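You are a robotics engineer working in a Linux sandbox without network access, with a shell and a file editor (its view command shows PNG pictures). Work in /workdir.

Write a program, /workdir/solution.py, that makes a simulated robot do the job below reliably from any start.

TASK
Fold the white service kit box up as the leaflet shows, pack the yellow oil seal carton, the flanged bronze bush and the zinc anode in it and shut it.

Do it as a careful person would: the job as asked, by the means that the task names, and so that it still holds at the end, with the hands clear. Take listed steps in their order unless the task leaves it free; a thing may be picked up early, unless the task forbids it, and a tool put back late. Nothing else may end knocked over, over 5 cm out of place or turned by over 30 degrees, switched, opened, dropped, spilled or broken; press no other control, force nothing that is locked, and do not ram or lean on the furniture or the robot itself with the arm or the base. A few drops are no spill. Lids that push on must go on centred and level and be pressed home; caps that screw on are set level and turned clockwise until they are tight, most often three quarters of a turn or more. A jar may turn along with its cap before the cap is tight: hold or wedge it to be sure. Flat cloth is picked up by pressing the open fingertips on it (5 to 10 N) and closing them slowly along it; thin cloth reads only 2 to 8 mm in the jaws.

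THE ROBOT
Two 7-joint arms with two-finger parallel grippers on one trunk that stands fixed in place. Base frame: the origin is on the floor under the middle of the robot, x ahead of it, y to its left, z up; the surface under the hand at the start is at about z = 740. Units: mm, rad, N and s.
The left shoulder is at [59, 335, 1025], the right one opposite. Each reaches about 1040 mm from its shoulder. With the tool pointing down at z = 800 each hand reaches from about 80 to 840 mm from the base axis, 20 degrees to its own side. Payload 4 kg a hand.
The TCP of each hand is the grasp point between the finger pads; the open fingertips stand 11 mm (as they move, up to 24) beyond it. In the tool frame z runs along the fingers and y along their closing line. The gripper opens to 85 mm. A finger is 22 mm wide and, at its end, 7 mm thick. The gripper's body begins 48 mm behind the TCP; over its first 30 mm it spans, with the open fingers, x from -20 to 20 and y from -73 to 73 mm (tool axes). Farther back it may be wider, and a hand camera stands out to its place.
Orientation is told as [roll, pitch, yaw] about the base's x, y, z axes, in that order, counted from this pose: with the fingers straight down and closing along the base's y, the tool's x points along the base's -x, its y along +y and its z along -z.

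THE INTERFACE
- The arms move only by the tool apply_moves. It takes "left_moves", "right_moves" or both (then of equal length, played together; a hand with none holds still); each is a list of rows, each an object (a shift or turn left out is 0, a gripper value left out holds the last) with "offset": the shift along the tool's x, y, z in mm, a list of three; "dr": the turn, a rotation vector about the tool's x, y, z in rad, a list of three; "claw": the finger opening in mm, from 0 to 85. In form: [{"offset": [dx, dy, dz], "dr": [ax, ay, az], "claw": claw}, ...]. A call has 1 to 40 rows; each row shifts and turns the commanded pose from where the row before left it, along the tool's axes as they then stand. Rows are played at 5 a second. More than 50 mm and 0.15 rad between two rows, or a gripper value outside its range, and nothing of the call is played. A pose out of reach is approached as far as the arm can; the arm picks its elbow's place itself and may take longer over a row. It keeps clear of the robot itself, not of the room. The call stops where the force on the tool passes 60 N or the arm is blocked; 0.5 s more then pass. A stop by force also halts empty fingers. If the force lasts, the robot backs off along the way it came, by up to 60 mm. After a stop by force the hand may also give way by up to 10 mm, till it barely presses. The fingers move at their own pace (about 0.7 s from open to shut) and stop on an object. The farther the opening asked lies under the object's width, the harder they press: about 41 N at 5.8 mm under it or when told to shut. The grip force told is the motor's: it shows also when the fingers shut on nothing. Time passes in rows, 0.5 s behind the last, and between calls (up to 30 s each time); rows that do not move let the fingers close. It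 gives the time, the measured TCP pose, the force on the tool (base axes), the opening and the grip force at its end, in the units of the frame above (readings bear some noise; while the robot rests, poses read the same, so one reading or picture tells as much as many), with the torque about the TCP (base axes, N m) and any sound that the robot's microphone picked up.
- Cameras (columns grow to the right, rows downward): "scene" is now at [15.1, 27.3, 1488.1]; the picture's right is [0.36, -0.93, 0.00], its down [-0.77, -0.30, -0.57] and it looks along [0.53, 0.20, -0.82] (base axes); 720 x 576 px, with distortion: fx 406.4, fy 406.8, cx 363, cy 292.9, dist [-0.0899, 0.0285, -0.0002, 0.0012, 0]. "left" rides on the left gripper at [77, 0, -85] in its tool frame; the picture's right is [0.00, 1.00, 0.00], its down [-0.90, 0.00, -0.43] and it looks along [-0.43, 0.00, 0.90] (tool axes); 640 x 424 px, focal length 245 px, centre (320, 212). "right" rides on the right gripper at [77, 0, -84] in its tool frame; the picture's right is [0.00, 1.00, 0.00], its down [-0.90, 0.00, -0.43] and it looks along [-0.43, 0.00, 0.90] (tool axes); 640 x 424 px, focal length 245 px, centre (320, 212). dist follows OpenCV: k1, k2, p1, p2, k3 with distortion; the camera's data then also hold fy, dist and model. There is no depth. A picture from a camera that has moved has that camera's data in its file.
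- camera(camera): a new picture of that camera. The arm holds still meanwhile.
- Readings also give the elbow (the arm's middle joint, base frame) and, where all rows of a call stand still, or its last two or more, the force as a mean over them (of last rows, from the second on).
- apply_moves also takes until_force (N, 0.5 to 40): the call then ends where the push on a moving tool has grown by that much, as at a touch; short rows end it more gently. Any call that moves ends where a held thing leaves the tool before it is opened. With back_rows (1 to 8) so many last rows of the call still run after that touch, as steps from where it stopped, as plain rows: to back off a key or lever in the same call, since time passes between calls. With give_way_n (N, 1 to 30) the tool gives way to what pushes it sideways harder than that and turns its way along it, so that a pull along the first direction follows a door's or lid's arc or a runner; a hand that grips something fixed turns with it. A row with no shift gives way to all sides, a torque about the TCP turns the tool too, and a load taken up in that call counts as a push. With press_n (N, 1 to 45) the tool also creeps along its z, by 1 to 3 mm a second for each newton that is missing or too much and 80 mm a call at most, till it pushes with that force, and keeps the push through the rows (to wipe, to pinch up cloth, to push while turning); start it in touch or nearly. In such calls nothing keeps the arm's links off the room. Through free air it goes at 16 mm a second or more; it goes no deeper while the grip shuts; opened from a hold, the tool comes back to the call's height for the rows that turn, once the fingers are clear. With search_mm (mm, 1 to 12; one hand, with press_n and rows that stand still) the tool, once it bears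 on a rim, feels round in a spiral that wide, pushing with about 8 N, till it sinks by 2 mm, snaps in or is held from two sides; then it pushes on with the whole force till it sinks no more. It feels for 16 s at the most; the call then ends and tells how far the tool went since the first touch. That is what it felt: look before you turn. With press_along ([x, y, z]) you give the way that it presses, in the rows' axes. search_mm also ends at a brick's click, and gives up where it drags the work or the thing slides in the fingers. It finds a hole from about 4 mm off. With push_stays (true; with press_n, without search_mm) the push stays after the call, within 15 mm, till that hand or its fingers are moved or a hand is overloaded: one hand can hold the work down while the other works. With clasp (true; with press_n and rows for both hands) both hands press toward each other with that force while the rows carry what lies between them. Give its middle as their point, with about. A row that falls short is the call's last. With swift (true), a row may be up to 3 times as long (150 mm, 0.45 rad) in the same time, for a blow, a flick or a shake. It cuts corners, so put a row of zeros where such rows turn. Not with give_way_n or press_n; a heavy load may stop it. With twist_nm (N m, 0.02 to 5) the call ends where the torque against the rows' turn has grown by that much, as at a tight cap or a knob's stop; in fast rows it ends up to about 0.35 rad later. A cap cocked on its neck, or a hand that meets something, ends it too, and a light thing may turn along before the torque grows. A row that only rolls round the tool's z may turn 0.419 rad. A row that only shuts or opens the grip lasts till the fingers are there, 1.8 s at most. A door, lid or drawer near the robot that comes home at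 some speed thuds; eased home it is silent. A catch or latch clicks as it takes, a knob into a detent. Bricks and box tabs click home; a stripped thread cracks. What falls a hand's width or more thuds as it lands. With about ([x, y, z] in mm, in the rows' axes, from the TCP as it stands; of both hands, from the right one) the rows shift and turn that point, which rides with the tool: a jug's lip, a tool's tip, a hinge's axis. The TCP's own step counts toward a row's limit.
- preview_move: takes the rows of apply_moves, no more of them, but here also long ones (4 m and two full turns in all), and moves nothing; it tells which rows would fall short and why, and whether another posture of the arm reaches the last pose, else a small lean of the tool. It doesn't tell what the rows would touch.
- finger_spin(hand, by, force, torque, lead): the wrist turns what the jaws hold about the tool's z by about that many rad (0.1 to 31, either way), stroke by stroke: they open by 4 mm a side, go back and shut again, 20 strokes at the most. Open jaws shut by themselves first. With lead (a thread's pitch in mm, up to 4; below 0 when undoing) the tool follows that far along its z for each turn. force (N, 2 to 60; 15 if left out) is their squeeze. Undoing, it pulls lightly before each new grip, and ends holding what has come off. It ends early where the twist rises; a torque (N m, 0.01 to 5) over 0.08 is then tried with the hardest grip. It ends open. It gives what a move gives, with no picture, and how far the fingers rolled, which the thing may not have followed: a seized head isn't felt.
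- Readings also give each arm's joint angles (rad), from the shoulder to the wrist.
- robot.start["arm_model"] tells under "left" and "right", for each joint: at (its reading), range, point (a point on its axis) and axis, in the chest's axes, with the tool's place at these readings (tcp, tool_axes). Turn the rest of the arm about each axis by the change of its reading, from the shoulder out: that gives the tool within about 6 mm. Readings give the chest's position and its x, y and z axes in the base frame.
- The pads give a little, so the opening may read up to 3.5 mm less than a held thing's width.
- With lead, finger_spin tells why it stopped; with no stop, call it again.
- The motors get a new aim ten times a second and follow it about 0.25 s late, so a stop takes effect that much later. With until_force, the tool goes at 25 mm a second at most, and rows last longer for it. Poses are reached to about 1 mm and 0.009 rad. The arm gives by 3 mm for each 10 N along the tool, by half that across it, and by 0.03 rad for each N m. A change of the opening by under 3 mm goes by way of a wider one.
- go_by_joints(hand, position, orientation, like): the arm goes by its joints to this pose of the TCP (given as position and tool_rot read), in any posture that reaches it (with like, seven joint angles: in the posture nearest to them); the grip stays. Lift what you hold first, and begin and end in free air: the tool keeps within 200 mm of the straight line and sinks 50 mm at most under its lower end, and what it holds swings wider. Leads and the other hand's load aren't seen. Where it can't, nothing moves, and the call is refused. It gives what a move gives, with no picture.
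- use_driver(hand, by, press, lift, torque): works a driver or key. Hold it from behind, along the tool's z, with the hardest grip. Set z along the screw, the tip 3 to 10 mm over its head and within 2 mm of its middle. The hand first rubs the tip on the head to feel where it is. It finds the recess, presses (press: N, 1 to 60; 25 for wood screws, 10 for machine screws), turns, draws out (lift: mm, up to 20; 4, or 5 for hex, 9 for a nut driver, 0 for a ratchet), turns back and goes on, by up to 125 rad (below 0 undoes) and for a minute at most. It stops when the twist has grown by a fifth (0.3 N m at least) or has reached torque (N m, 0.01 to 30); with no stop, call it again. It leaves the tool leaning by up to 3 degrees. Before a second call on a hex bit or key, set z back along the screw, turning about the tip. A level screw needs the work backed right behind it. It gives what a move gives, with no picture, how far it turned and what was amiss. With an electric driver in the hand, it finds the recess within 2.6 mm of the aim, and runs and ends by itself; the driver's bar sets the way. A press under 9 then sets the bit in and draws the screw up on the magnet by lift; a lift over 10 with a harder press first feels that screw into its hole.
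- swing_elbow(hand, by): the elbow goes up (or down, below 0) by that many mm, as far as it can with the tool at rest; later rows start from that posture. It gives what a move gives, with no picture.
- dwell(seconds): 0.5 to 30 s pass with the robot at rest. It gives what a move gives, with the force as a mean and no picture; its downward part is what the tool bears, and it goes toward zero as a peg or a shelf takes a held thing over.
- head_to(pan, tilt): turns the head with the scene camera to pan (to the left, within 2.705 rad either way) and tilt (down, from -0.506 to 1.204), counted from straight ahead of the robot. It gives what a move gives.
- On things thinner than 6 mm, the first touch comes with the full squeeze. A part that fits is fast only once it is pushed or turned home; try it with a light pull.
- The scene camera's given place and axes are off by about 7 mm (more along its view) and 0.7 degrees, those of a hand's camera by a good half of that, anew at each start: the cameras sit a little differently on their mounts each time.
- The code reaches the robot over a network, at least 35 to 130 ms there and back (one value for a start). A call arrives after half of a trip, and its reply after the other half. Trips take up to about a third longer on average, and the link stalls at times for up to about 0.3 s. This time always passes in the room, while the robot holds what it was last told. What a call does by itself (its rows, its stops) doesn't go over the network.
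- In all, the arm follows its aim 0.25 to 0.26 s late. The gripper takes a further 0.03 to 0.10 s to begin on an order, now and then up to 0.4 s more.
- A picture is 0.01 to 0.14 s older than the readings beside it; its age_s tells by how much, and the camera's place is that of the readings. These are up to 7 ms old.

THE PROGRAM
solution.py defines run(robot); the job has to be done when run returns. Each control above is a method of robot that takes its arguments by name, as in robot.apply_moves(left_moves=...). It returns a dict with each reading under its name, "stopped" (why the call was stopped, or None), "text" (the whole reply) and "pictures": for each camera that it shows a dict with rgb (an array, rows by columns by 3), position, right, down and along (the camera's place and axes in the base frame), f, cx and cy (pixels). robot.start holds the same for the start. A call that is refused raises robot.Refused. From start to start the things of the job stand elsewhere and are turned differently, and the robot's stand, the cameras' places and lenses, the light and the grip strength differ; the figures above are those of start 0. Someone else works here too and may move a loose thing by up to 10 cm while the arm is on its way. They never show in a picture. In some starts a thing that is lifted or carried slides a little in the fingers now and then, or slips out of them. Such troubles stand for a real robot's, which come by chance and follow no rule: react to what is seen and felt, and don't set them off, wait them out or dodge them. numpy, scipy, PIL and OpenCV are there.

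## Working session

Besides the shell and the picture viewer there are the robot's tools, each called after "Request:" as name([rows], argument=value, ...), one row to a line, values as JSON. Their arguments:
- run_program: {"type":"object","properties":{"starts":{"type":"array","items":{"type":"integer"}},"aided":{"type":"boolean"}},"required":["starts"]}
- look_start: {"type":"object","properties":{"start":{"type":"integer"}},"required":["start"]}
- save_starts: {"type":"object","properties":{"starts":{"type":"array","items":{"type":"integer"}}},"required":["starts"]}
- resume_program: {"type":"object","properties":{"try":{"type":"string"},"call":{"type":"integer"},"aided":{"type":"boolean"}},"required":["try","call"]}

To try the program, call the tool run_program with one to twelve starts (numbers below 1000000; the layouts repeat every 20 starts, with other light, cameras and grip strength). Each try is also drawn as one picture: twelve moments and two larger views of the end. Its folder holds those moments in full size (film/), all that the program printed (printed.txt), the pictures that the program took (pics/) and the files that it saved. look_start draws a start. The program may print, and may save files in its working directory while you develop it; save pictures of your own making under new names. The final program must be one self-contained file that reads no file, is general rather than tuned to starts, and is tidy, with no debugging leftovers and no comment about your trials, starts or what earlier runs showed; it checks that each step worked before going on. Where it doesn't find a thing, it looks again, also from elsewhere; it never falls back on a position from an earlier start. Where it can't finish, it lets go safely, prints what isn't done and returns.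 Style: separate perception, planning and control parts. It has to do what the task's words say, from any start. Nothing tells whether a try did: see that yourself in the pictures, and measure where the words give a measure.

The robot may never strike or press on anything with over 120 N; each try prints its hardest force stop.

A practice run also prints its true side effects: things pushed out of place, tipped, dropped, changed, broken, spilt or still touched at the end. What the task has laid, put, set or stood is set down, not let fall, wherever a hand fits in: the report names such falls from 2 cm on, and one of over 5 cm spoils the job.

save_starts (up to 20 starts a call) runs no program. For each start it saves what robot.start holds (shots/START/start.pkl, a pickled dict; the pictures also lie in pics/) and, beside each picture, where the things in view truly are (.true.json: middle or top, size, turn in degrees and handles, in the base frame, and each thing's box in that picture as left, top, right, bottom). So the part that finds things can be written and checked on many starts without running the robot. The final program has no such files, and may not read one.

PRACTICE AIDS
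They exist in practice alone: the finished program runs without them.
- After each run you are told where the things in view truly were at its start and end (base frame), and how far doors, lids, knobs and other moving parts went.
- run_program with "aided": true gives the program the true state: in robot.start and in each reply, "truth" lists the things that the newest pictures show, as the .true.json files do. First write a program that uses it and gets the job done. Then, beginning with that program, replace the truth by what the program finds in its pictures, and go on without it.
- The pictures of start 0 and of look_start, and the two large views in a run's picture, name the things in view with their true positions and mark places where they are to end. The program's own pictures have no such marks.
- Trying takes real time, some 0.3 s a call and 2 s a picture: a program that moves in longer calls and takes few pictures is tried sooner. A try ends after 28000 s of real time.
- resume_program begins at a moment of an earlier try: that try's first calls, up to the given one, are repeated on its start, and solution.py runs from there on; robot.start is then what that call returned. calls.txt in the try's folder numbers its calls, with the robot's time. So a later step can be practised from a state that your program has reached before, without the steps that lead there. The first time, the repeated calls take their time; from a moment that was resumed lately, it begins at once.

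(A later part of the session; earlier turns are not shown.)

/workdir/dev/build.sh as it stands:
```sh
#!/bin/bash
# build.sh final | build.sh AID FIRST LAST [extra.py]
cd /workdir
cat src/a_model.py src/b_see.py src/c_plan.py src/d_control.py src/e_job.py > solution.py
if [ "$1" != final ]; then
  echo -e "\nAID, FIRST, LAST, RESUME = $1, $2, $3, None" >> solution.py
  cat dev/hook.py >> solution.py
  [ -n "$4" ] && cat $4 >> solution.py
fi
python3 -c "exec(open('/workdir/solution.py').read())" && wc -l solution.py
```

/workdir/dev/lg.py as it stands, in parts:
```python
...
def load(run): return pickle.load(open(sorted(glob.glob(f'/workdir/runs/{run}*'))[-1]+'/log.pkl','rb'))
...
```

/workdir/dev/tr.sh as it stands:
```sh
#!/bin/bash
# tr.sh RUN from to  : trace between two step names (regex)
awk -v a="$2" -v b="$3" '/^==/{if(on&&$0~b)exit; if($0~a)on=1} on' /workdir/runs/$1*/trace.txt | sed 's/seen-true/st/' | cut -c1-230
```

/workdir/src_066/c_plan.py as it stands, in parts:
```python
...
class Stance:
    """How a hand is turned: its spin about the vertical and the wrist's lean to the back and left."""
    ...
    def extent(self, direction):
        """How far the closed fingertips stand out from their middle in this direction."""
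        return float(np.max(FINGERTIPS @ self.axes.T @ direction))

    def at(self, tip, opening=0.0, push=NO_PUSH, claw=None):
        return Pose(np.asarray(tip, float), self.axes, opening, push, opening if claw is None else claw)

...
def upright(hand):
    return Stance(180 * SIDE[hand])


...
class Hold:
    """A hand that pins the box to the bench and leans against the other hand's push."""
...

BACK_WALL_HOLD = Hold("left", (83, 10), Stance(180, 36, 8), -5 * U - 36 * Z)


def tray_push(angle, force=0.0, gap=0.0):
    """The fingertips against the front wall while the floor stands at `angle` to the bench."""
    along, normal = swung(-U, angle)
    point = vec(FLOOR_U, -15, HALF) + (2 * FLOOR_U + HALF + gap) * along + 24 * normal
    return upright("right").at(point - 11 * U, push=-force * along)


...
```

```bash
cd /workdir; ls dev shots; cat src/b_see.py | head -400
```

```text
dev:
base0.py
base1.py
build.sh
e16.py
e17.py
e18.py
e19.py
e20.py
e21.py
e22.py
e23.py
e24.py
e25.py
e26.py
e27.py
e28.py
e29.py
fitc.py
geo.py
hook.py
lg.py
mkres.py
p.sh
res.py
solution_053.py
solution_066.py
steps1.py
steps2.py
steps3.py
steps4.py
steps5.py
steps6.py
sum.sh
t1.py
t2.py
t3.py
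t4.py
t5.py
t6.py
t7.py
tr.sh
v.py
x1.py
x2.py
x3.py
x4.py
x5.py
x6.py
x7.py

shots:
0
1
10
11
12
13
14
15
16
17
18
19
2
3
4
5
6
7
8
9
# ======================================================================================
# Perception
# ======================================================================================

MOUNT_DOUBT = {"scene": [8.0] * 3 + [0.8] * 3, "left": [4.0] * 3 + [0.5] * 3, "right": [4.0] * 3 + [0.5] * 3}


def sample(image, pixels):
    """Values of an image between its pixels; zero outside."""
    return map_coordinates(image, [pixels[..., 1], pixels[..., 0]], order=1, mode="constant")


def ramp(values, low, high):
    return np.clip((values - low) / (high - low), 0, 1).astype(np.float32)


def disc(radius):
    return cv2.getStructuringElement(cv2.MORPH_ELLIPSE, (2 * radius + 1, 2 * radius + 1))


class View:
    """One picture, its camera and what each pixel's colour says.

    `mount` is the camera's shift and turn from its stated pose, in its own axes; `limbs` are
    spheres (x, y, z, radius) round the parts of the robot that may hide the bench.
    """

    def __init__(self, camera, picture, mount, limbs):
        self.camera, self.mount = camera, mount
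        self.position = np.array(picture["position"], float)
        self.axes = np.array([picture[key] for key in ("right", "down", "along")], float)
        self.focal = vec(picture["f"], picture.get("fy", picture["f"]))
        self.centre = vec(picture["cx"], picture["cy"])
        self.lens = np.array(picture.get("dist", np.zeros(5)), float)
        self.rgb = np.asarray(picture["rgb"], np.float32)
        self.size = self.rgb.shape[:2]
        self._classify(limbs)

    def _classify(self, limbs):
        smooth = cv2.GaussianBlur(self.rgb, (0, 0), 0.8)
        red, green, blue = cv2.split(smooth)
        self.light = smooth.mean(axis=2)
        self.slopes = np.gradient(np.log(smooth + 15), axis=(1, 0))
        self.tint = green - 0.65 * red - 0.35 * blue
        greenness = self.tint / (self.light + 8)
        saturation = 1 - smooth.min(axis=2) / (smooth.max(axis=2) + 1)
        bench = ramp(greenness, 0.06, 0.12) * ramp(saturation, 0.6, 0.45)
        bench_colour = np.median(smooth[bench > 0.9], axis=0) if (bench > 0.9).any() else vec(90, 115, 95)
        self.bench_light = float(bench_colour.mean())
        self.hsv = cv2.split(cv2.cvtColor((smooth * BENCH_COLOUR / bench_colour).astype(np.float32), cv2.COLOR_RGB2HSV))
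        self.open = 1 - self._robot((self.light < 0.42 * self.bench_light) & (bench < 0.5), limbs)
        self.bench = bench
        self.card = (1 - bench) * ramp(saturation, 0.6, 0.45) * ramp(self.light / self.bench_light, 0.3, 0.5) * self.open

    def _robot(self, dark, limbs):
        """The pixels that the limbs may hide, and the dark ones that hang on them or on the picture's rim."""
        hidden = np.zeros(self.size, np.uint8)
        for centre, radius in zip(limbs[:, :3], limbs[:, 3]):
            depth = self.depth(centre)
            if depth > radius:
                x, y = np.clip(self.project(centre), -4000, 4000).astype(int).tolist()
                cv2.circle(hidden, (x, y), int(self.focal[0] * radius / depth), 1, -1)
        dark = cv2.morphologyEx((dark & (self.hsv[1] < 0.55)).astype(np.uint8), cv2.MORPH_OPEN, disc(3))
        dark = cv2.dilate(dark, disc(2 if self.camera == "scene" else 7))
        labels = cv2.connectedComponents(dark)[1]
        attached = np.isin(labels, np.union1d(labels[hidden > 0], labels[-1]))
        return np.maximum(hidden, dark * attached).astype(np.float32)

    def showing(self, colour):
        """How well each pixel lies within these ranges of hue, saturation and brightness."""
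        fits = self.open
        for value, (low, high), blur in zip(self.hsv, colour, (3, 0.012, 0.1)):
            fits = fits * ramp(value, low - blur, low + blur) * ramp(value, high + blur, high - blur)
        return fits

    def contrast(self, pixels, directions):
        """How fast the colour changes along `directions` at these pixels."""
        grid = pixels[None].astype(np.float32)
        along_x, along_y = (cv2.remap(slope, grid, None, cv2.INTER_LINEAR)[0] for slope in self.slopes)
        return np.linalg.norm(along_x * directions[:, :1] + along_y * directions[:, 1:], axis=1)

    def silhouette(self, box):
        covered = np.zeros(self.size, np.uint8)
        for solid in box.solids:
            corners = np.clip(self.project(box.place.world(solid)), -4000, 4000)
            cv2.fillConvexPoly(covered, cv2.convexHull(np.round(16 * corners).astype(np.int32)), 1, shift=4)
        return covered

    def depth(self, points):
        return (points - self.position) @ self.axes[2]

    @property
    def eye(self):
        return self.position + self.mount[:3] @ self.axes

    def project(self, points, mount=None):
        mount = self.mount if mount is None else mount
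        seen = ((points - self.position) @ self.axes.T - mount[:3]) @ turn(mount[3:])
        flat = seen[..., :2] / np.maximum(seen[..., 2:], 15.0)
        k1, k2, p1, p2, k3 = self.lens
        x, y = flat[..., 0], flat[..., 1]
        r2 = np.minimum(x * x + y * y, 2.0)
        scale = 1 + r2 * (k1 + r2 * (k2 + r2 * k3))
        bent = np.stack([x * scale + 2 * p1 * x * y + p2 * (r2 + 2 * x * x),
                         y * scale + 2 * p2 * x * y + p1 * (r2 + 2 * y * y)], axis=-1)
        return bent * self.focal + self.centre


class Chart:
    """A square grid on a level plane, onto which pictures are mapped."""

    def __init__(self, x, y, reach, cell, z=BENCH_Z):
        self.cell, self.z = cell, z
        self.count = 2 * int(reach / cell) + 1
        self.corner = vec(x, y) - (self.count // 2) * cell
        steps = np.arange(self.count) * cell
        xs, ys = np.meshgrid(steps + self.corner[0], steps + self.corner[1])
        self.points = np.stack([xs, ys, np.full_like(xs, z)], axis=-1)

    def map(self, view, *images):
        pixels = view.project(self.points).astype(np.float32)
        return [cv2.remap(image, pixels, None, cv2.INTER_LINEAR) for image in images]

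    def cells(self, points):
        return (points[..., :2] - self.corner) / self.cell


class Rim:
    """Points along the edges of all panels."""

    def __init__(self, spacing=5.0):
        points, tangents, owners, on_crease = [], [], [], []
        for index, panel in enumerate(PANELS.values()):
            for start, end in zip(panel.outline, np.roll(panel.outline, -1, axis=0)):
                length = np.linalg.norm(end - start)
                count = int(length / spacing)
                for share in (np.arange(count) + 0.5) / max(count, 1):
                    points.append(start + share * (end - start))
                    tangents.append((end - start) / length)
                    owners.append(index)
                    on_crease.append((end == panel.outline[0]).all())
        self.points, self.tangents, self.owners, self.on_crease = map(np.array, (points, tangents, owners, on_crease))

    @staticmethod
    def placed(box, points, owners):
        rotations, shifts = (np.array(column)[owners] for column in zip(*box.moves.values()))
        return box.place.world(np.einsum("nij,nj->ni", rotations, points) + shifts)

    def outline(self, view, box):
        """The points on the box's silhouette: flat point, panel, pixel and outward normal."""
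        covered = view.silhouette(box)
        top, bottom, ahead = (view.project(self.placed(box, self.points + offset, self.owners))
                              for offset in (HALF * Z, -HALF * Z, HALF * Z + self.tangents))
        across = (ahead - top) @ np.array([[0, 1.0], [-1, 0]])
        across /= np.linalg.norm(across, axis=1, keepdims=True) + 1e-9
        found = []
        for normals in (across, -across):
            upper = (((top - bottom) * normals).sum(axis=1) > 0)[:, None]
            pixels = np.where(upper, top, bottom)
            keep = (pixels > 4).all(axis=1) & (pixels < np.array(view.size[::-1]) - 5).all(axis=1)
            for gap in (1.7, 4.0):
                keep &= sample(covered, np.round(pixels + gap * normals)) == 0
            points = self.points + np.where(upper, HALF, -HALF) * Z
            found.append((points[keep], self.owners[keep], pixels[keep], normals[keep]))
        return [np.concatenate(column) for column in zip(*found)]


RIM = Rim()


def edge_offsets(view, pixels, normals, reach):
    """How far along each normal the card gives way to the bench; NaN where it does not."""
    steps = np.arange(-reach - 2.5, reach + 2.51, 0.5)
    tangents = normals[:, ::-1] * (1, -1)
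    lines = pixels[:, None] + steps[:, None] * normals[:, None]
    tint = np.mean([sample(view.tint, lines + side * tangents[:, None]) for side in (-1.5, 0, 1.5)], axis=0)
    rise = (tint[:, 4:] - tint[:, :-4])[:, 2:-2]
    fits = (sample(view.card, lines[:, :-10]) > 0.5) & (sample(view.bench * view.open, lines[:, 10:]) > 0.5)
    before, here, after = rise[:, :-2], rise[:, 1:-1], rise[:, 2:]
    peaks = fits & (here >= before) & (here > after) & (here > 0.035 * view.bench_light)
    best = np.argmax(np.where(peaks, here, -1), axis=1)
    pick = np.arange(len(pixels)), best
    bend = np.minimum(before[pick] - 2 * here[pick] + after[pick], -1e-6)
    offsets = steps[5:-5][best] + 0.25 * (before[pick] - after[pick]) / bend
    return np.where(peaks[pick], offsets, np.nan)


def fit_box(views, box, doubts, cameras=(), reaches=(12, 7, 4, 3)):
    """Moves the box until its silhouette lies on the card's edges in all views.

    `doubts` says how far each crease may differ from `box`; the mounts of `cameras` are fitted
    too, and updated. Returns the box and the number of edge points that agree with it.
    """
    creases = list(doubts)
    mounts = {view.camera: view.mount for view in views if view.camera in cameras}
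    values = np.concatenate([[box.place.x, box.place.y, box.place.yaw],
                             [box.shape[name] for name in creases], *mounts.values()])
    prior = np.concatenate([values[:3 + len(creases)], np.zeros(6 * len(mounts))])
    spread = np.concatenate([[30, 30, 10], list(doubts.values()), *(MOUNT_DOUBT[name] for name in mounts)])

    def unpack(numbers):
        shaped = replace(box, place=Place(*numbers[:3])).folded(dict(zip(creases, numbers[3:])))
        return shaped, dict(zip(mounts, numbers[3 + len(creases):].reshape(-1, 6)))

    def misses(numbers, matches):
        shaped, shifted = unpack(numbers)
        return np.concatenate([
            ((view.project(Rim.placed(shaped, points, owners), shifted.get(view.camera)) - targets) * normals).sum(axis=1)
            for view, points, owners, targets, normals in matches])

    for reach in reaches:
        matches = []
        for view in views:
            points, owners, pixels, normals = RIM.outline(view, unpack(values)[0])
            scale = view.focal[0] / np.linalg.norm(view.position - box.place.world(np.zeros(3)))
            offsets = edge_offsets(view, pixels, normals, np.ceil(reach * min(scale, 1.5)))
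            good = ~np.isnan(offsets)
            targets = pixels[good] + offsets[good, None] * normals[good]
            matches.append((view, points[good], owners[good], targets, normals[good]))
        errors = misses(values, matches)
        slopes = np.array([misses(values + 0.05 * step, matches) - errors for step in np.eye(len(values))]).T / 0.05
        change = np.zeros(len(values))
        for width in np.geomspace(reach, 0.8, 8):
            weights = 1 / (1 + ((errors + slopes @ change) / width) ** 2) ** 2
            normal = (slopes.T * weights) @ slopes + np.diag(spread ** -2.0)
            change = -np.linalg.solve(normal, slopes.T @ (weights * errors) + (values - prior) / spread ** 2)
        values = values + change
        for name, mount in unpack(values)[1].items():
            mounts[name][:] = mount
    return unpack(values)[0], int((np.abs(errors + slopes @ change) < 1.2).sum())


def unhidden(eye, points, moves):
    """Whether the line of sight to each point is free of card; all in the box's frame."""
    free = np.ones(len(points), bool)
    for name, (rotation, shift) in moves.items():
        start, ends = (eye - shift) @ rotation, (points - shift) @ rotation
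        crosses = (start[2] - HALF) * (ends[:, 2] - HALF) < 0
        ends = ends[crosses]
        hits = start[:2] + (ends[:, :2] - start[:2]) * (start[2] - HALF) / (start[2] - ends[:, 2:])
        corners = PANELS[name].outline[:, :2]
        sides, spokes = np.roll(corners, -1, axis=0) - corners, hits[:, None] - corners
        turns = sides[:, 0] * spokes[..., 1] - sides[:, 1] * spokes[..., 0]
        free[crosses] &= ~((turns > 0).all(axis=1) | (turns < 0).all(axis=1))
    return free


def edge_support(views, box, names):
    """How much of these panels' edges the pictures show where the model has them, less what they do not."""
    chosen = np.isin(RIM.owners, [list(PANELS).index(name) for name in names]) & ~RIM.on_crease
    flat = np.vstack([RIM.points[chosen] + side * Z for side in (HALF, -HALF)])
    owners, tangents = np.tile(RIM.owners[chosen], 2), np.tile(RIM.tangents[chosen], (2, 1))
    points, ahead = (Rim.placed(box, flat + offset, owners) for offset in (0, tangents))
    total = 0.0
    for view in views:
        pixels = view.project(points)
        along = view.project(ahead) - pixels
        length = np.linalg.norm(along, axis=1)
        along /= length[:, None] + 1e-9
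        across = along[:, ::-1] * (1, -1)
        strength = np.max([view.contrast(line, across) - 0.5 * view.contrast(line, along)
                           for line in (pixels - across, pixels, pixels + across)], axis=0)
        weight = (sample(view.open, pixels) > 0.9) * unhidden(box.place.local(view.eye), box.place.local(points), box.moves)
        total += (weight * np.minimum(length, 1) * (ramp(strength, 0.02, 0.14) - 0.35)).sum()
        total += 0.02 * (view.silhouette(box) * (0.3 * view.card - view.bench * view.open)).sum()
    return total


def carried_by(name):
    """This panel and all that hang on it."""
    return [name] + [child for other, panel in PANELS.items() if panel.parent == name for child in carried_by(other)]


def scan_crease(views, box, name):
    """The box with this crease at the angle that best matches the pictures."""
    def support(angle):
        return edge_support(views, box.folded({name: angle}), carried_by(name))

    best = max(np.arange(-48.0 if "ear" in name else 0.0, 125, 4), key=support)
    return box.folded({name: float(max(best + np.arange(-2, 3, 2), key=support))})


def scan_creases(views, box, names):
    """Scans creases one after the other; those that hang on one another also from a slacker shape."""
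    chained = any(PANELS[name].parent in names for name in names)
    results = []
    for share in (1.0, 0.6) if chained else (1.0,):
        shaped = box.folded({name: share * box.shape[name] for name in names})
        for name in names:
            shaped = scan_crease(views, shaped, name)
        results.append(shaped)
    panels = {panel for name in names for panel in carried_by(name)}
    return max(results, key=lambda shaped: edge_support(views, shaped, panels))


def search(view, solids, own, ground, around, reach, cell, yaws):
    """The place within `reach` of `around` where the silhouette of these convex solids has most of
    the thing's `own` pixels just inside it and of the `ground` round it, and its score up to 1."""
    margin = 1.3 * max(np.linalg.norm(solid, axis=1).max() for solid in solids) + 5 * cell
    chart = Chart(around.x, around.y, reach + margin, cell)
    stamp = Chart(around.x, around.y, margin, cell)
    own, ground = chart.map(view, own, ground)
    best = (-np.inf, around)
    for yaw in yaws:
        inside = np.zeros((stamp.count, stamp.count), np.uint8)
        for solid in solids:
            rays = replace(around, yaw=yaw).world(solid) - view.eye
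            shadow = view.eye + rays * (BENCH_Z - view.eye[2]) / np.minimum(rays[:, 2:], -20)
            cv2.fillConvexPoly(inside, cv2.convexHull(np.round(stamp.cells(shadow)).astype(np.int32)), 1)
        border = inside - cv2.erode(inside, disc(4))
        ring = cv2.dilate(inside, disc(5)) - inside
        border, ring = ((mask / max(1, mask.sum())).astype(np.float32) for mask in (border, ring))
        score = cv2.matchTemplate(own, border, cv2.TM_CCORR) * cv2.matchTemplate(ground, ring, cv2.TM_CCORR) ** 3
        _, top, _, cell_of_top = cv2.minMaxLoc(score)
        x, y = chart.corner + (np.array(cell_of_top) + stamp.count // 2) * cell
        best = max(best, (top, Place(x, y, wrapped(yaw))), key=lambda entry: entry[0])
    return best


def search_box(view, box, reach, turns):
    return search(view, box.solids, view.card, view.bench * view.open, box.place, reach, 4.0, box.place.yaw + turns)


def search_part(view, part, around, reach, on_card=False):
    """Where a part lies on the bench or the tray, or else on card, and its score."""
    own = view.showing(part.colour) * (1 - view.bench)
    ground = view.card * (1 - own) if on_card else np.maximum(view.bench * view.open, view.showing(TRAY_COLOUR))
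    yaws = np.arange(0, part.symmetry, 15)
    for cell, step in ((3.0, 5), (2.0, 2), (1.5, 1)):
        score, around = search(view, part.solids, own, ground, around, reach, cell, yaws)
        reach, yaws = 6 * cell, around.yaw + step * np.arange(-2, 3)
    return score, around


class Bench:
    """The bench's near edge and the free room on it, from a picture with the flat blank in it."""

    def __init__(self, view, place):
        self.chart = Chart(550, 100, 620, 4.0)
        (bench,) = self.chart.map(view, view.bench)
        free = cv2.morphologyEx((bench > 0.5).astype(np.uint8), cv2.MORPH_OPEN, disc(1))
        xs, ys = self.chart.points[..., 0], self.chart.points[..., 1]
        rows = (np.abs(ys[:, 0] - 100) < 400) & (free.sum(axis=1) > 20)
        self.edge = float(np.percentile(xs[0][np.argmax(free[rows], axis=1)], 30))
        blank = np.zeros_like(free)
        for panel in PANELS.values():
            cv2.fillConvexPoly(blank, np.round(self.chart.cells(place.world(panel.outline))).astype(np.int32), 1)
        taken = (free == 0) & (cv2.dilate(blank, disc(3)) == 0) & (xs > self.edge + 16)
        taken = cv2.morphologyEx(taken.astype(np.uint8), cv2.MORPH_OPEN, disc(1))
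        self.room = cv2.distanceTransform(1 - taken, cv2.DIST_L2, 5) * self.chart.cell

    def clearance(self, points):
        """Distance from each point to the nearest thing on the bench."""
        return sample(self.room, self.chart.cells(points))

    def mark(self, point):
        """Notes a thing that was felt at this point."""
        self.room = np.minimum(self.room, np.linalg.norm((self.chart.points - point)[..., :2], axis=-1))


def locate(views, box, creases):
    """The box as the pictures show it, with these creases measured afresh; the scene's view comes first."""
    def fitted(start, doubt):
        doubts = {name: doubt if name in creases else 2.0
                  for name, angle in start.shape.items() if angle > 5 or name in creases}
        shaped, agreeing = fit_box(views, start, doubts)
        return replace(start, place=shaped.place).folded({name: shaped.shape[name] for name in creases}), agreeing

    found, agreeing = fitted(box, 10)
    _, elsewhere = search_box(views[0], box, 130, np.arange(-48, 49, 6))
    if not elsewhere.near(found.place, 10, 6):
        other, more = fitted(replace(box, place=elsewhere), 10)
        if more > 1.2 * agreeing:
            found, agreeing = other, more
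    if creases:
        found, agreeing = fitted(scan_creases(views, found, creases), 2)
    return found, agreeing
```

```bash
cd /workdir; python3 - <<'E'
import glob,re
rows={}
for f in sorted(glob.glob('runs/*/trace.txt')):
    run=f.split('/')[1]; n=int(run[:3]); s=int(run.split('start')[1])
    if n<40: continue
    place=None; out=None
    for l in open(f):
        m=re.findall(r'box\(([-\d]+),([-\d]+),([-\d]+)\)',l)
        if m: place=m[-1]
        if l.startswith('==') and 'left wing' in l: out=place
    if out: rows.setdefault(s%20,[]).append((n,out))
for k in sorted(rows): print(k,rows[k][-2:])
E
python3 - <<'E'
import pickle
s=pickle.load(open('/workdir/shots/10/start.pkl','rb'))
print(s['arm_model']['right'])
E
```

```text
0 [(52, ('354', '141', '10'))]
2 [(41, ('372', '181', '16')), (47, ('380', '121', '0'))]
3 [(52, ('424', '139', '0'))]
4 [(41, ('474', '147', '1')), (48, ('457', '139', '0'))]
6 [(65, ('425', '141', '-1'))]
7 [(52, ('341', '101', '0'))]
8 [(41, ('434', '154', '-3')), (65, ('447', '151', '-2'))]
9 [(52, ('361', '141', '14'))]
10 [(52, ('391', '220', '5')), (67, ('410', '227', '2'))]
11 [(65, ('395', '130', '-1'))]
12 [(65, ('400', '189', '0'))]
13 [(48, ('366', '140', '-1')), (49, ('375', '132', '0'))]
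14 [(63, ('456', '139', '0')), (64, ('454', '141', '0'))]
15 [(47, ('329', '110', '10'))]
16 [(47, ('402', '200', '0'))]
17 [(48, ('335', '131', '6')), (49, ('335', '131', '5'))]
19 [(49, ('370', '149', '0'))]
{'at': [0.35971, 0.48991, -0.37664, 1.46311, 0.18623, 1.22278, 2.38133], 'range': [[-3.05433, 3.05433], [-2.19911, 2.19911], [-3.05433, 3.05433], [0.03491, 2.53073], [-3.05433, 3.05433], [-2.04204, 2.04204], [-3.05433, 3.05433]], 'point': [[60.0, -330.0, -128.4], [61.9, -335.0, 0.0], [156.8, -306.2, 185.6], [245.5, -266.5, 372.4], [383.6, -126.8, 302.5], [455.8, -58.1, 266.5], [455.9, -58.0, 99.0]], 'axis': [[0.0, 0.0, 1.0], [-0.3519, 0.936, 0.0], [-0.4405, -0.1656, -0.8824], [-0.631, 0.7562, 0.1731], [-0.6822, -0.6471, 0.3403], [-0.6885, 0.7253, -0.0011], [-0.0014, 0.0002, 1.0]], 'slides': [False, False, False, False, False, False, False], 'tcp': [456.1, -58.1, -43.0], 'tool_axes': [[-1.0, 0.0009, -0.0014], [0.0009, 1.0, -0.0002], [0.0014, -0.0002, -1.0]]}
```

```bash
cd /workdir; cat dev/mkres.py; head -c 600 dev/res.py; echo; grep -n "^==" -B2 runs/067_start410/trace.txt | cut -c1-120 | sed -n 1,40p
```

```text
"""mkres.py RUN CALL [HOLD] -> dev/res.py : state needed to resume"""
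import sys; exec(open('/workdir/dev/lg.py').read())
run, n = sys.argv[1], int(sys.argv[2]); hold = sys.argv[3] if len(sys.argv) > 3 else 'None'
L = load(run); off = int(sys.argv[4]) if len(sys.argv) > 4 else 0
e = [x for x in L if x['n'] <= n - off][-1]; nx = next((x for x in L if x['n'] > n - off), e)
am = pickle.load(open(sorted(glob.glob('/workdir/shots/*/start.pkl'))[0], 'rb'))['arm_model']
am = {h: {k: np.asarray(v).tolist() for k, v in am[h].items() if k in ('point', 'axis', 'at', 'tcp')} for h in HANDS}
parts = {p.name: next(((x['centre'][0], x['centre'][1], x['yaw']) for k, x in e['T'].items() if k.endswith(p.name)), (0, 0, 0)) for p in PARTS}
pl = {k: float(v) for k, v in nx['box'][0].items() if k in ('x', 'y', 'yaw')}
open('/workdir/dev/res.py', 'w').write(f'''
def restore(job, spy):
    spy.start.setdefault('arm_model', {am})
    job.adopt(Box(Place(**{pl}), { {k: float(v) for k, v in nx['box'][1].items()} }))
    for k, v in { {k: v.tolist() for k, v in e['mounts'].items()} }.items(): job.mounts[k][:] = v
    job.parts = {{k: Place(*v) for k, v in {parts}.items()}}
    job.holding = {hold}
    job.seat = lambda stage: None
    for k, v in { {k: float(v) for k, v in e['now'].items()} }.items(): spy.now.setdefault(k, v)
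    for h in HANDS:
        job.arms._settle(h, True)
RESUME = restore
''')
print(e['n'], e['call'], e['where'])

def restore(job, spy):
    spy.start.setdefault('arm_model', {'left': {'at': [-0.148, 0.36652, -0.52657, 1.44025, 0.18431, 1.38387, 2.75727], 'point': [[60.0, 330.0, -128.4], [59.2, 335.3, 0.0], [132.8, 352.7, 196.4], [205.3, 358.0, 394.0], [393.0, 275.4, 356.4], [489.5, 236.2, 336.7], [489.4, 236.0, 169.3]], 'axis': [[0.0, 0.0, -1.0], [-0.1474, 0.9891, 0.0], [0.3545, 0.0528, 0.9336], [0.3366, 0.9242, -0.1801], [0.9111, -0.368, -0.1857], [0.3745, 0.9272, 0.0], [0.0001, 0.0, -1.0]], 'tcp': [489.4, 236.0, 27.2]}, 'right': {'at': [-0.07121, 0.5695, -0.72065, 1.38823, 0.3735, 1.32052, 2.48168], '
1:== find the blank
--
18-21 55s slide:1560 |l [-58 66 73] e[0 -2 1] P[-1 0 -1] w0 |r [77 -209 72] e[-1 1 0] P[0 1 0] w0 
19-   st 222 [-1.  0. -0.]   
20:== fold up the right side
--
35-45 93s fold:1607 |r [-2 -162 72] e[-2 0 0] P[-1 0 0] w0 RBE=-24 RS=89 RFE=-24
36-   st 198 [-1.7  0.5  0.1]  RS=84/89 RFE=-23/-24 RBE=-25/-24 
37:== fold up the left side
--
54-71 140s fold:1607 |l [1 160 71] e[1 -2 -1] P[-1 1 -1] w0 LS=90 LBE=-32 LFE=-32
55-   st 211 [-0.9  0.4 -0.1]  LS=89/90 LFE=-33/-32 LBE=-32/-32 
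56:== fold in the left ears
--
68-86 179s fold_ears:1626 |l [1 140 73] e[1 0 1] P[0 -1 0] w0 
69-   st 208 [-1.6 -0.3  0. ]  LS=90/91 LBE=90/90 LFE=88/89 
70:== fold in the right ears
--
89-112 225s fold_ears:1626 |r [0 -139 72] e[0 1 0] P[0 -1 0] w0 RS=89
90-   st 156 [-1.8  0.6  0.1]  RS=85/89 RBE=88/89 RFE=90/89 
91:== roll the front wall over and lock it
--
143-183 339s slide:1560 |l [-33 118 73] e[1 -1 1] P[0 1 1] w0 |r [-46 -118 72] e[1 -1 0] P[0 0 0] w0 
144-   st 342 [-1.5  0.3  0.3]   
145:== fold up the back wall
--
163-   st 683 [-1.   0.4  0.5]  floor=-0/0 BW=33/34 
164-   st 683 [-1.   0.4  0.5]  floor=-0/0 BW=33/34 
165:== fold up the back wall
--
176-224 412s fold_back_wall:1734 |r [41 -214 158] e[1 1 -2] P[0 1 0] w0 BW=42 floor=42
177-   st 341 [-1.4  1.8 -0.6]  floor=42/42 
178:== fold in the right wing
--
196-251 455s fold:1607 |r [179 -149 72] e[2 1 0] P[0 0 0] w0 RW=99
197-   st 384 [-0.5  1.3 -0.5]  RW=95/99 
198:== fold in the left wing
--
216-278 500s fold:1607 |l [179 151 73] e[2 1 1] P[0 -1 0] w0 LW=97
217-   st 336 [-1.   1.2 -0.7]  LW=95/97 
```

```bash
cd /workdir; python3 - <<'E'
p='src/c_plan.py'; s=open(p).read()
s=s.replace('''BACK_WALL_HOLD = Hold("left", (83, 10), Stance(180, 36, 8), -5 * U - 36 * Z)
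''','''BACK_WALL_HOLD = Hold("left", (83, 10), Stance(180, 36, 8), -5 * U - 36 * Z)
TRAY_PUSHER = Stance(-180, left=-15)
''')
s=s.replace('''    return upright("right").at(point - 11 * U, push=-force * along)''','''    return TRAY_PUSHER.at(point - 11 * U + TRAY_PUSHER.extent(-Z) * Z, push=-force * along)''')
open(p,'w').write(s)
E
python3 dev/mkres.py 067 186; dev/build.sh False 6 16 dev/res.py
```

```text
186 camera ['seat:1572', 'slide:1562']
2036 solution.py
```

Request:
resume_program(try="067_start410", call=186, aided=true)

```text
start 410: the program ran to its end; ended at 982 s after 342 calls; force stops 1, the hardest at 61 N; side effects: yellow oil seal carton was let fall 3 cm into its place; zinc anode was let fall 3 cm into its place; picture: runs/068_start410/film.png
truly, at the start (base frame, mm): white service kit box middle [437.0, 299.0, 741.0], turned -111.0 degrees; yellow oil seal carton middle [698.0, -22.0, 753.0], turned -97.0 degrees; white service kit box inside top [439.0, 298.0, 743.0], turned -111.0 degrees; flanged bronze bush middle [617.0, -12.0, 755.0], turned -97.0 degrees; zinc anode middle [537.0, -2.0, 753.0], turned -97.0 degrees; blue picking tray middle [617.0, -12.0, 745.0], turned -97.0 degrees; white service kit box right back ear middle [473.0, 154.0, 741.0], turned to 0.0 degrees (shut 90.0, open 0.0); white service kit box right lid wing middle [555.0, 133.0, 741.0], turned to 0.0 degrees (shut 90.0, open 0.0); white service kit box left side middle [482.0, 414.0, 741.0], turned to 0.0 degrees (shut 90.0, open 0.0); white service kit box left back ear middle [561.0, 383.0, 741.0], turned to 0.0 degrees (shut 90.0, open 0.0); white service kit box right side middle [393.0, 184.0, 741.0], turned to 0.0 degrees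 (shut 90.0, open 0.0); white service kit box left front ear middle [399.0, 445.0, 741.0], turned to -0.0 degrees (shut 90.0, open 0.0); white service kit box back wall middle [518.0, 268.0, 741.0], turned to -0.0 degrees (shut 90.0, open 0.0); white service kit box front wall middle [357.0, 330.0, 741.0], turned to -0.0 degrees (shut 90.0, open 0.0); white service kit box left lid wing middle [636.0, 344.0, 741.0], turned to 0.0 degrees (shut 90.0, open 0.0); orange towel middle [680.0, -241.0, 761.0]
truly, at the end (base frame, mm): white service kit box middle [401.0, 231.0, 741.0], turned -87.0 degrees; yellow oil seal carton middle [380.0, 282.0, 752.0], turned -174.0 degrees; white service kit box inside top [403.0, 231.0, 743.0], turned -87.0 degrees; flanged bronze bush middle [395.0, 229.0, 762.0], turned -165.0 degrees; zinc anode middle [375.0, 182.0, 752.0], turned -86.0 degrees; white service kit box left lid wing middle [562.0, 334.0, 770.0], turned to 96.6 degrees (shut 90.0, open 0.0); white service kit box lid flap middle [632.0, 242.0, 776.0], turned to 57.4 degrees (shut 90.0, open 0.0); white service kit box left back ear middle [458.0, 310.0, 762.0], turned to 88.3 degrees (shut 90.0, open 0.0); white service kit box lid middle [566.0, 239.0, 754.0], turned to -0.9 degrees (shut 90.0, open 0.0); white service kit box left side middle [396.0, 332.0, 763.0], turned to 90.9 degrees (shut 90.0, open 0.0); white service kit box back wall middle [486.0, 235.0, 744.0], turned to 7.5 degrees (shut 90.0, open 0.0); white service kit box right lid wing middle [572.0, 144.0, 770.0], turned to 97.4 degrees (shut 90.0, open 0.0); white service kit box right side middle [406.0, 129.0, 763.0], turned to 88.9 degrees (shut 90.0, open 0.0); white service kit box right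 back ear middle [466.0, 156.0, 763.0], turned to 88.0 degrees (shut 90.0, open 0.0); white service kit box right front ear middle [343.0, 153.0, 763.0], turned to 88.9 degrees (shut 90.0, open 0.0); white service kit box left front ear middle [336.0, 302.0, 763.0], turned to 88.6 degrees (shut 90.0, open 0.0)
truly, parts that move: white service kit box right back ear turns from 90 (shut) to 0 (open) degrees: 0 at the start, -51.5 to 158.7 on the way, 88 at the end; white service kit box right lid wing turns from 90 (shut) to 0 (open) degrees: 0 at the start, 0 to 165.5 on the way, 97.4 at the end; white service kit box left side turns from 90 (shut) to 0 (open) degrees: 0 at the start, 0 to 155.5 on the way, 90.9 at the end; white service kit box left back ear turns from 90 (shut) to 0 (open) degrees: 0 at the start, -61.6 to 158.9 on the way, 88.3 at the end; white service kit box right side turns from 90 (shut) to 0 (open) degrees: 0 at the start, 0 to 152.6 on the way, 88.9 at the end; white service kit box left front ear turns from 90 (shut) to 0 (open) degrees: -0 at the start, -61.6 to 157.9 on the way, 88.6 at the end; white service kit box back wall turns from 90 (shut) to 0 (open) degrees: -0 at the start, -0.1 to 79.1 on the way, 7.5 at the end; white service kit box front wall turns from 90 (shut) to 0 (open) degrees: -0 at the start, -0 to 91.6 on the way, 16.2 at the end
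Try 1 to fold up the back wall: the floor stands at only 33 degrees.
Try 1 to fold in the right wing: the right wing stands at only 75 degrees.
Try 1 to shut the box: the lid stands at only 26 degrees.
Try 2 to shut the box: the lid stands at only 21 degrees.
Try 3 to shut the box: the lid stands at only 8 degrees.
Try 4 to shut the box: the box is no longer where it was.
Not done: shut the box.
342 calls BW=8 lid=-1 flap=57
```

```bash
cd /workdir; dev/tr.sh 068 "fold up the back wall" "pack the oil" | head -120
```

```text
== fold up the back wall
1 344s travel:1474 |l [82 11 70] e[-1 0 -2] P[1 1 -1] w0 |r [-88 -13 72] e[0 2 0] P[0 0 1] w0 RS=77 RFE=89 LS=91 LFE=88 RBE=89 LBE=89 IW=50 WT=56 FW=49 box(411,233,1)
   st 221 [-19.7  -5.4  -0.4] BADPLACE  
5 346s bear_down:1486 |l [83 9 17] e[1 -1 -1] P[-1 0 1] w0 
6 348s bear_down:1488 |l [84 10 9] e[4 0 16] P[0 -1 -30] w0 
7 349s bear_down:1488 |l [83 10 9] e[8 -1 19] P[-2 1 -34] w0 
   st 213 [-19.6  -5.2  -0.4] BADPLACE  
11 351s fold_back_wall:1731 |r [-89 -16 28] e[-1 -1 1] P[0 -1 -1] w0 
12 359s fold_back_wall:1732 |r [69 -16 135] e[0 1 9] P[4 3 -11] w0 RS=84 RFE=112 LFE=113 IW=46 WT=50 FW=92 BW=73 floor=73
13 364s fold_back_wall:1733 |l [88 10 9] e[13 0 19] P[-14 1 -33] w0 |r [70 -16 135] e[0 1 9] P[3 3 -12] w0 RFE=104 box(410,232,1)
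14 366s fold_back_wall:1734 |r [-3 -15 119] e[-1 1 0] P[1 0 -1] w0 RFE=90 LFE=89 FW=82 BW=42 floor=42
15 368s fold_back_wall:1735 |r [40 -215 158] e[0 0 -2] P[0 1 0] w0 FW=54 BW=33 floor=33
   st 290 [-0.1  1.4 -0.3]  floor=33/33 
!! Try 1 to fold up the back wall: the floor stands at only 33 degrees.
19 375s withdraw:1519 |l [72 7 220] e[2 2 0] P[0 -1 1] w0 |r [21 -220 219] e[1 1 -1] P[0 0 1] w0 floor=0
20 378s withdraw:1521 |l [-27 248 287] e[-111 238 72] P[0 1 0] w0 |r [21 -220 219] e[0 1 0] P[0 -1 0] w0 
21 381s withdraw:1521 |l [-27 247 287] e[0 0 0] P[0 0 0] w0 |r [-38 -543 287] e[-58 -323 67] P[1 0 0] w0 
22 384s withdraw:1522 |l [163 135 199] e[1 1 -1] P[0 0 0] w85 |r [-45 -323 201] e[-1 0 1] P[0 0 0] w85 
   st 407 [-0.4  0.  -0.2]  floor=-1/0 BW=33/33 
   st 407 [-0.4  0.  -0.2]  floor=-1/0 BW=33/33 
== fold up the back wall
26 393s travel:1474 |l [82 9 135] e[-1 -1 -1] P[1 1 0] w0 |r [-90 -15 137] e[-1 0 1] P[0 0 0] w0 
   st 216 [-0.1 -0.9 -0.2]   
30 396s bear_down:1486 |l [81 10 16] e[-2 0 -2] P[-1 -1 -1] w0 BW=31 floor=31
31 397s bear_down:1488 |l [82 9 8] e[3 -1 16] P[1 -1 -30] w0 
32 398s bear_down:1488 |l [82 9 8] e[7 -2 20] P[-3 -2 -37] w0 
   st 138 [-0.6  0.2 -0.1]   
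36 400s fold_back_wall:1731 |r [-53 -16 101] e[0 -1 0] P[1 0 -1] w0 FW=76 BW=26 floor=26
37 405s fold_back_wall:1732 |r [73 -16 135] e[3 1 9] P[0 -1 -10] w0 RFE=104 LFE=114 FW=92 BW=79 floor=79
38 409s fold_back_wall:1733 |l [82 9 8] e[7 -2 20] P[-4 -2 -37] w0 |r [73 -16 135] e[3 1 9] P[0 -1 -10] w0 
39 411s fold_back_wall:1734 |r [-3 -16 123] e[-1 0 5] P[5 1 -7] w0 BW=46 floor=46
40 414s fold_back_wall:1735 |r [40 -213 159] e[0 2 -1] P[0 -1 0] w0 LFE=89 BW=38 floor=38
41 0s fold_back_wall:1736 scene FW=54
   st 259 [-0.2  1.2  0. ]  floor=38/38 
== fold in the right wing
44 417s let_go:1498 |l [82 7 25] e[0 -1 2] P[-1 0 0] w0 
45 418s let_go:1498 |l [83 7 72] e[1 -1 0] P[1 0 0] w0 RFE=90
46 420s lift_hands:1458 |l [82 7 142] e[-1 -1 1] P[0 0 0] w0 
47 422s travel:1474 |l [173 45 141] e[1 0 0] P[0 -1 -1] w0 |r [177 -149 143] e[0 -1 2] P[1 1 1] w0 
   st 389 [ 0.1  1.6 -0.2]   
51 425s bear_down:1486 |l [171 45 12] e[-1 0 0] P[0 0 1] w0 
52 426s bear_down:1488 |l [171 45 2] e[6 0 18] P[1 0 -29] w0 
53 427s bear_down:1488 |l [171 45 2] e[8 3 23] P[1 -3 -38] w0 
   st 331 [ 0.2  0.7 -0.1]   
57 430s lift_edge:1586 |r [178 -146 13] e[1 1 1] P[0 0 0] w0 
58 433s wedge:1581 |r [177 -137 0] e[4 -11 0] P[1 15 -4] w0 
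59 438s lift_edge:1590 |r [177 -106 35] e[2 -2 3] P[0 3 -6] w0 RW=83
60 439s lift_edge:1591 |r [177 -150 70] e[0 0 -2] P[0 1 0] w0 RW=40
   st 264 [ 0.1  0.6 -0.1]  RW=41/40 
64 443s fold:1605 |r [178 -147 13] e[1 1 0] P[0 -1 1] w0 
65 448s fold:1606 |r [176 -79 9] e[1 2 4] P[-1 -1 -4] w0 RW=164
66 454s fold:1607 |l [171 46 2] e[8 3 23] P[1 -4 -37] w0 |r [175 -79 8] e[0 2 4] P[-1 0 -4] w0 
67 456s fold:1608 |r [175 -151 71] e[-2 -1 -1] P[0 -1 0] w0 RW=98
   st 295 [ 0.2  0.9 -0.1]  RW=75/98 BADANGLE
!! Try 1 to fold in the right wing: the right wing stands at only 75 degrees.
71 462s withdraw:1519 |l [171 46 220] e[0 1 0] P[0 1 1] w0 |r [175 -151 220] e[0 1 0] P[1 0 1] w0 
72 464s withdraw:1521 |l [-25 247 287] e[-196 197 68] P[-1 0 0] w0 |r [175 -151 220] e[0 0 0] P[0 -1 0] w0 
73 469s withdraw:1521 |l [-25 248 287] e[1 0 0] P[0 0 0] w0 |r [-38 -542 286] e[-213 -391 66] P[1 0 0] w0 
74 473s withdraw:1522 |l [162 133 199] e[-1 -1 -1] P[0 0 0] w85 |r [-44 -323 201] e[0 -1 1] P[0 0 0] w85 
   st 559 [ 0.3  0.9 -0.1]  floor=37/38 BW=-0/0 RW=97/98 
   st 559 [ 0.3  0.9 -0.1]  floor=37/38 BW=-0/0 RW=97/98 
== fold in the right wing
== fold in the left wing
78 483s travel:1474 |l [176 147 140] e[-1 0 0] P[0 0 -1] w0 |r [172 -43 138] e[0 2 -2] P[-1 -1 1] w0 
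   st 511 [-0.2  1.  -0.2]   
82 485s bear_down:1486 |r [175 -47 11] e[3 -2 -1] P[0 1 0] w0 
83 487s bear_down:1488 |r [169 -45 2] e[5 6 30] P[0 1 -29] w0 
84 488s bear_down:1488 |r [170 -45 2] e[6 4 31] P[0 3 -31] w0 
85 489s bear_down:1488 |r [170 -45 2] e[6 4 31] P[0 3 -32] w0 
86 490s bear_down:1488 |r [170 -45 2] e[6 3 31] P[0 5 -32] w0 
   st 324 [-1.1  1.4 -0.3]   
90 492s lift_edge:1586 |l [175 148 13] e[-2 1 1] P[0 0 -1] w0 
91 495s wedge:1581 |l [178 136 0] e[1 11 2] P[1 -16 -5] w0 
92 499s lift_edge:1590 |l [178 107 35] e[2 3 3] P[0 -5 -5] w0 LW=82
93 501s lift_edge:1591 |l [177 150 72] e[0 0 0] P[0 1 0] w0 LW=40
   st 303 [-1.1  1.2 -0.4]  LW=39/40 
97 504s fold:1605 |l [179 147 12] e[2 -1 0] P[0 0 0] w0 
98 509s fold:1606 |l [177 79 9] e[1 0 4] P[-1 0 -5] w0 LW=163
99 516s fold:1607 |l [176 80 8] e[1 0 3] P[-2 0 -3] w0 |r [171 -45 2] e[6 4 31] P[1 5 -32] w0 
100 519s fold:1608 |l [178 151 72] e[1 1 0] P[0 0 0] w0 LW=97
   st 320 [-1.1  1.3 -0.3]  LW=95/97 
== fold in the flap
104 522s let_go:1498 |r [168 -46 17] e[-3 -1 -1] P[0 0 0] w0 
105 523s let_go:1498 |r [170 -45 73] e[0 0 1] P[1 0 0] w0 
106 524s lift_hands:1458 |l [182 152 139] e[3 1 -1] P[0 0 0] w0 |r [169 -46 141] e[-1 -1 0] P[-1 -1 1] w0 
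107 528s travel:1474 |l [280 15 140] e[0 0 -1] P[0 0 -1] w0 |r [165 -19 141] e[0 0 0] P[0 0 0] w0 
   st 433 [-0.5  1.  -0.1]   
111 530s bear_down:1486 |r [165 -20 18] e[1 1 3] P[0 0 0] w0 
112 532s bear_down:1488 |r [165 -20 7] e[7 7 32] P[1 1 -32] w0 
113 533s bear_down:1488 |r [165 -20 7] e[3 9 32] P[8 3 -34] w0 
114 534s bear_down:1488 |r [165 -20 7] e[2 11 31] P[7 1 -35] w0 
115 535s bear_down:1488 |r [165 -20 7] e[2 11 31] P[5 -1 -32] w0 
   st 262 [-1.4  2.4 -0.2]   
119 537s lift_edge:1586 |l [279 16 12] e[-1 1 0] P[0 0 0] w0 
120 540s wedge:1581 |l [272 15 0] e[14 1 9] P[-20 -1 -5] w0 
121 544s lift_edge:1590 |l [239 15 36] e[4 0 6] P[-5 -1 -8] w0 flap=87 box(407,231,1)
122 547s lift_edge:1591 |l [215 110 85] e[0 0 0] P[1 0 0] w0 flap=42
   st 268 [1.9 1.7 0.6]  flap=46/42 
126 551s fold:1605 |l [272 14 15] e[-1 -1 -1] P[0 -1 1] w0 
127 556s fold:1606 |l [232 15 25] e[4 0 1] P[-5 0 0] w0 flap=99
128 563s fold:1607 |l [232 15 25] e[3 0 1] P[-4 0 1] w0 |r [163 -22 7] e[1 11 31] P[6 -1 -33] w0 
129 565s fold:1608 |l [214 110 86] e[-1 0 1] P[0 0 0] w0 flap=58
   st 264 [2.7 1.3 0.5]  flap=65/58 
== stand the box on its floor
133 570s pin:1479 |l [231 20 74] e[-1 0 -1] P[0 0 -1] w45 
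134 573s stand_on_floor:1745 |l [223 20 15] e[-2 0 1] P[5 -1 -5] w3 flap=89
135 575s let_go:1498 |r [161 -22 20] e[0 -1 -1] P[0 0 0] w0 box(411,231,1)
136 576s let_go:1498 |r [160 -21 72] e[-1 0 0] P[1 0 0] w0 
137 579s stand_on_floor:1747 |r [51 -205 128] e[1 0 1] P[0 0 0] w0 
138 583s stand_on_floor:1748 |l [186 21 115] e[1 1 -1] P[0 1 -1] w3 floor=0 flap=64
139 584s stand_on_floor:1749 |l [175 19 165] e[1 -1 0] P[0 1 -1] w45 flap=58
140 586s stand_on_floor:1751 |l [81 200 190] e[1 0 0] P[1 0 0] w85 |r [51 -204 140] e[1 1 0] P[0 0 0] w85 
   st 401 [ 0.6  1.5 -0.1]  floor=0/0 BW=40/38 
   st 398 [0.5 1.2 0.1]  floor=-0/0 BW=40/38 
```

View /workdir/runs/068_start410/film.png

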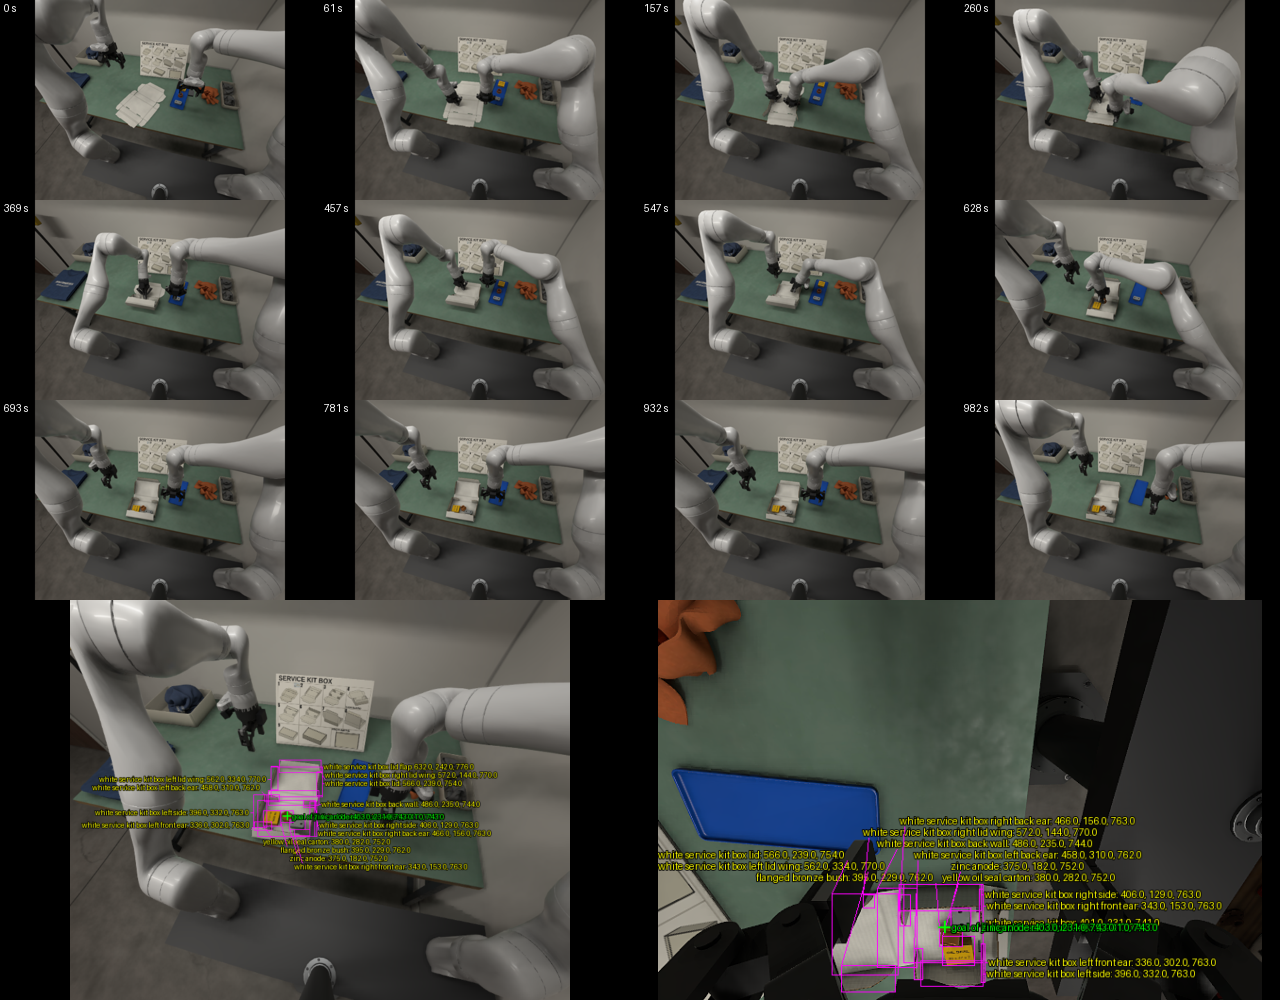

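```bash
cd /workdir; dev/build.sh False 0 16
```

```text
2024 solution.py
```

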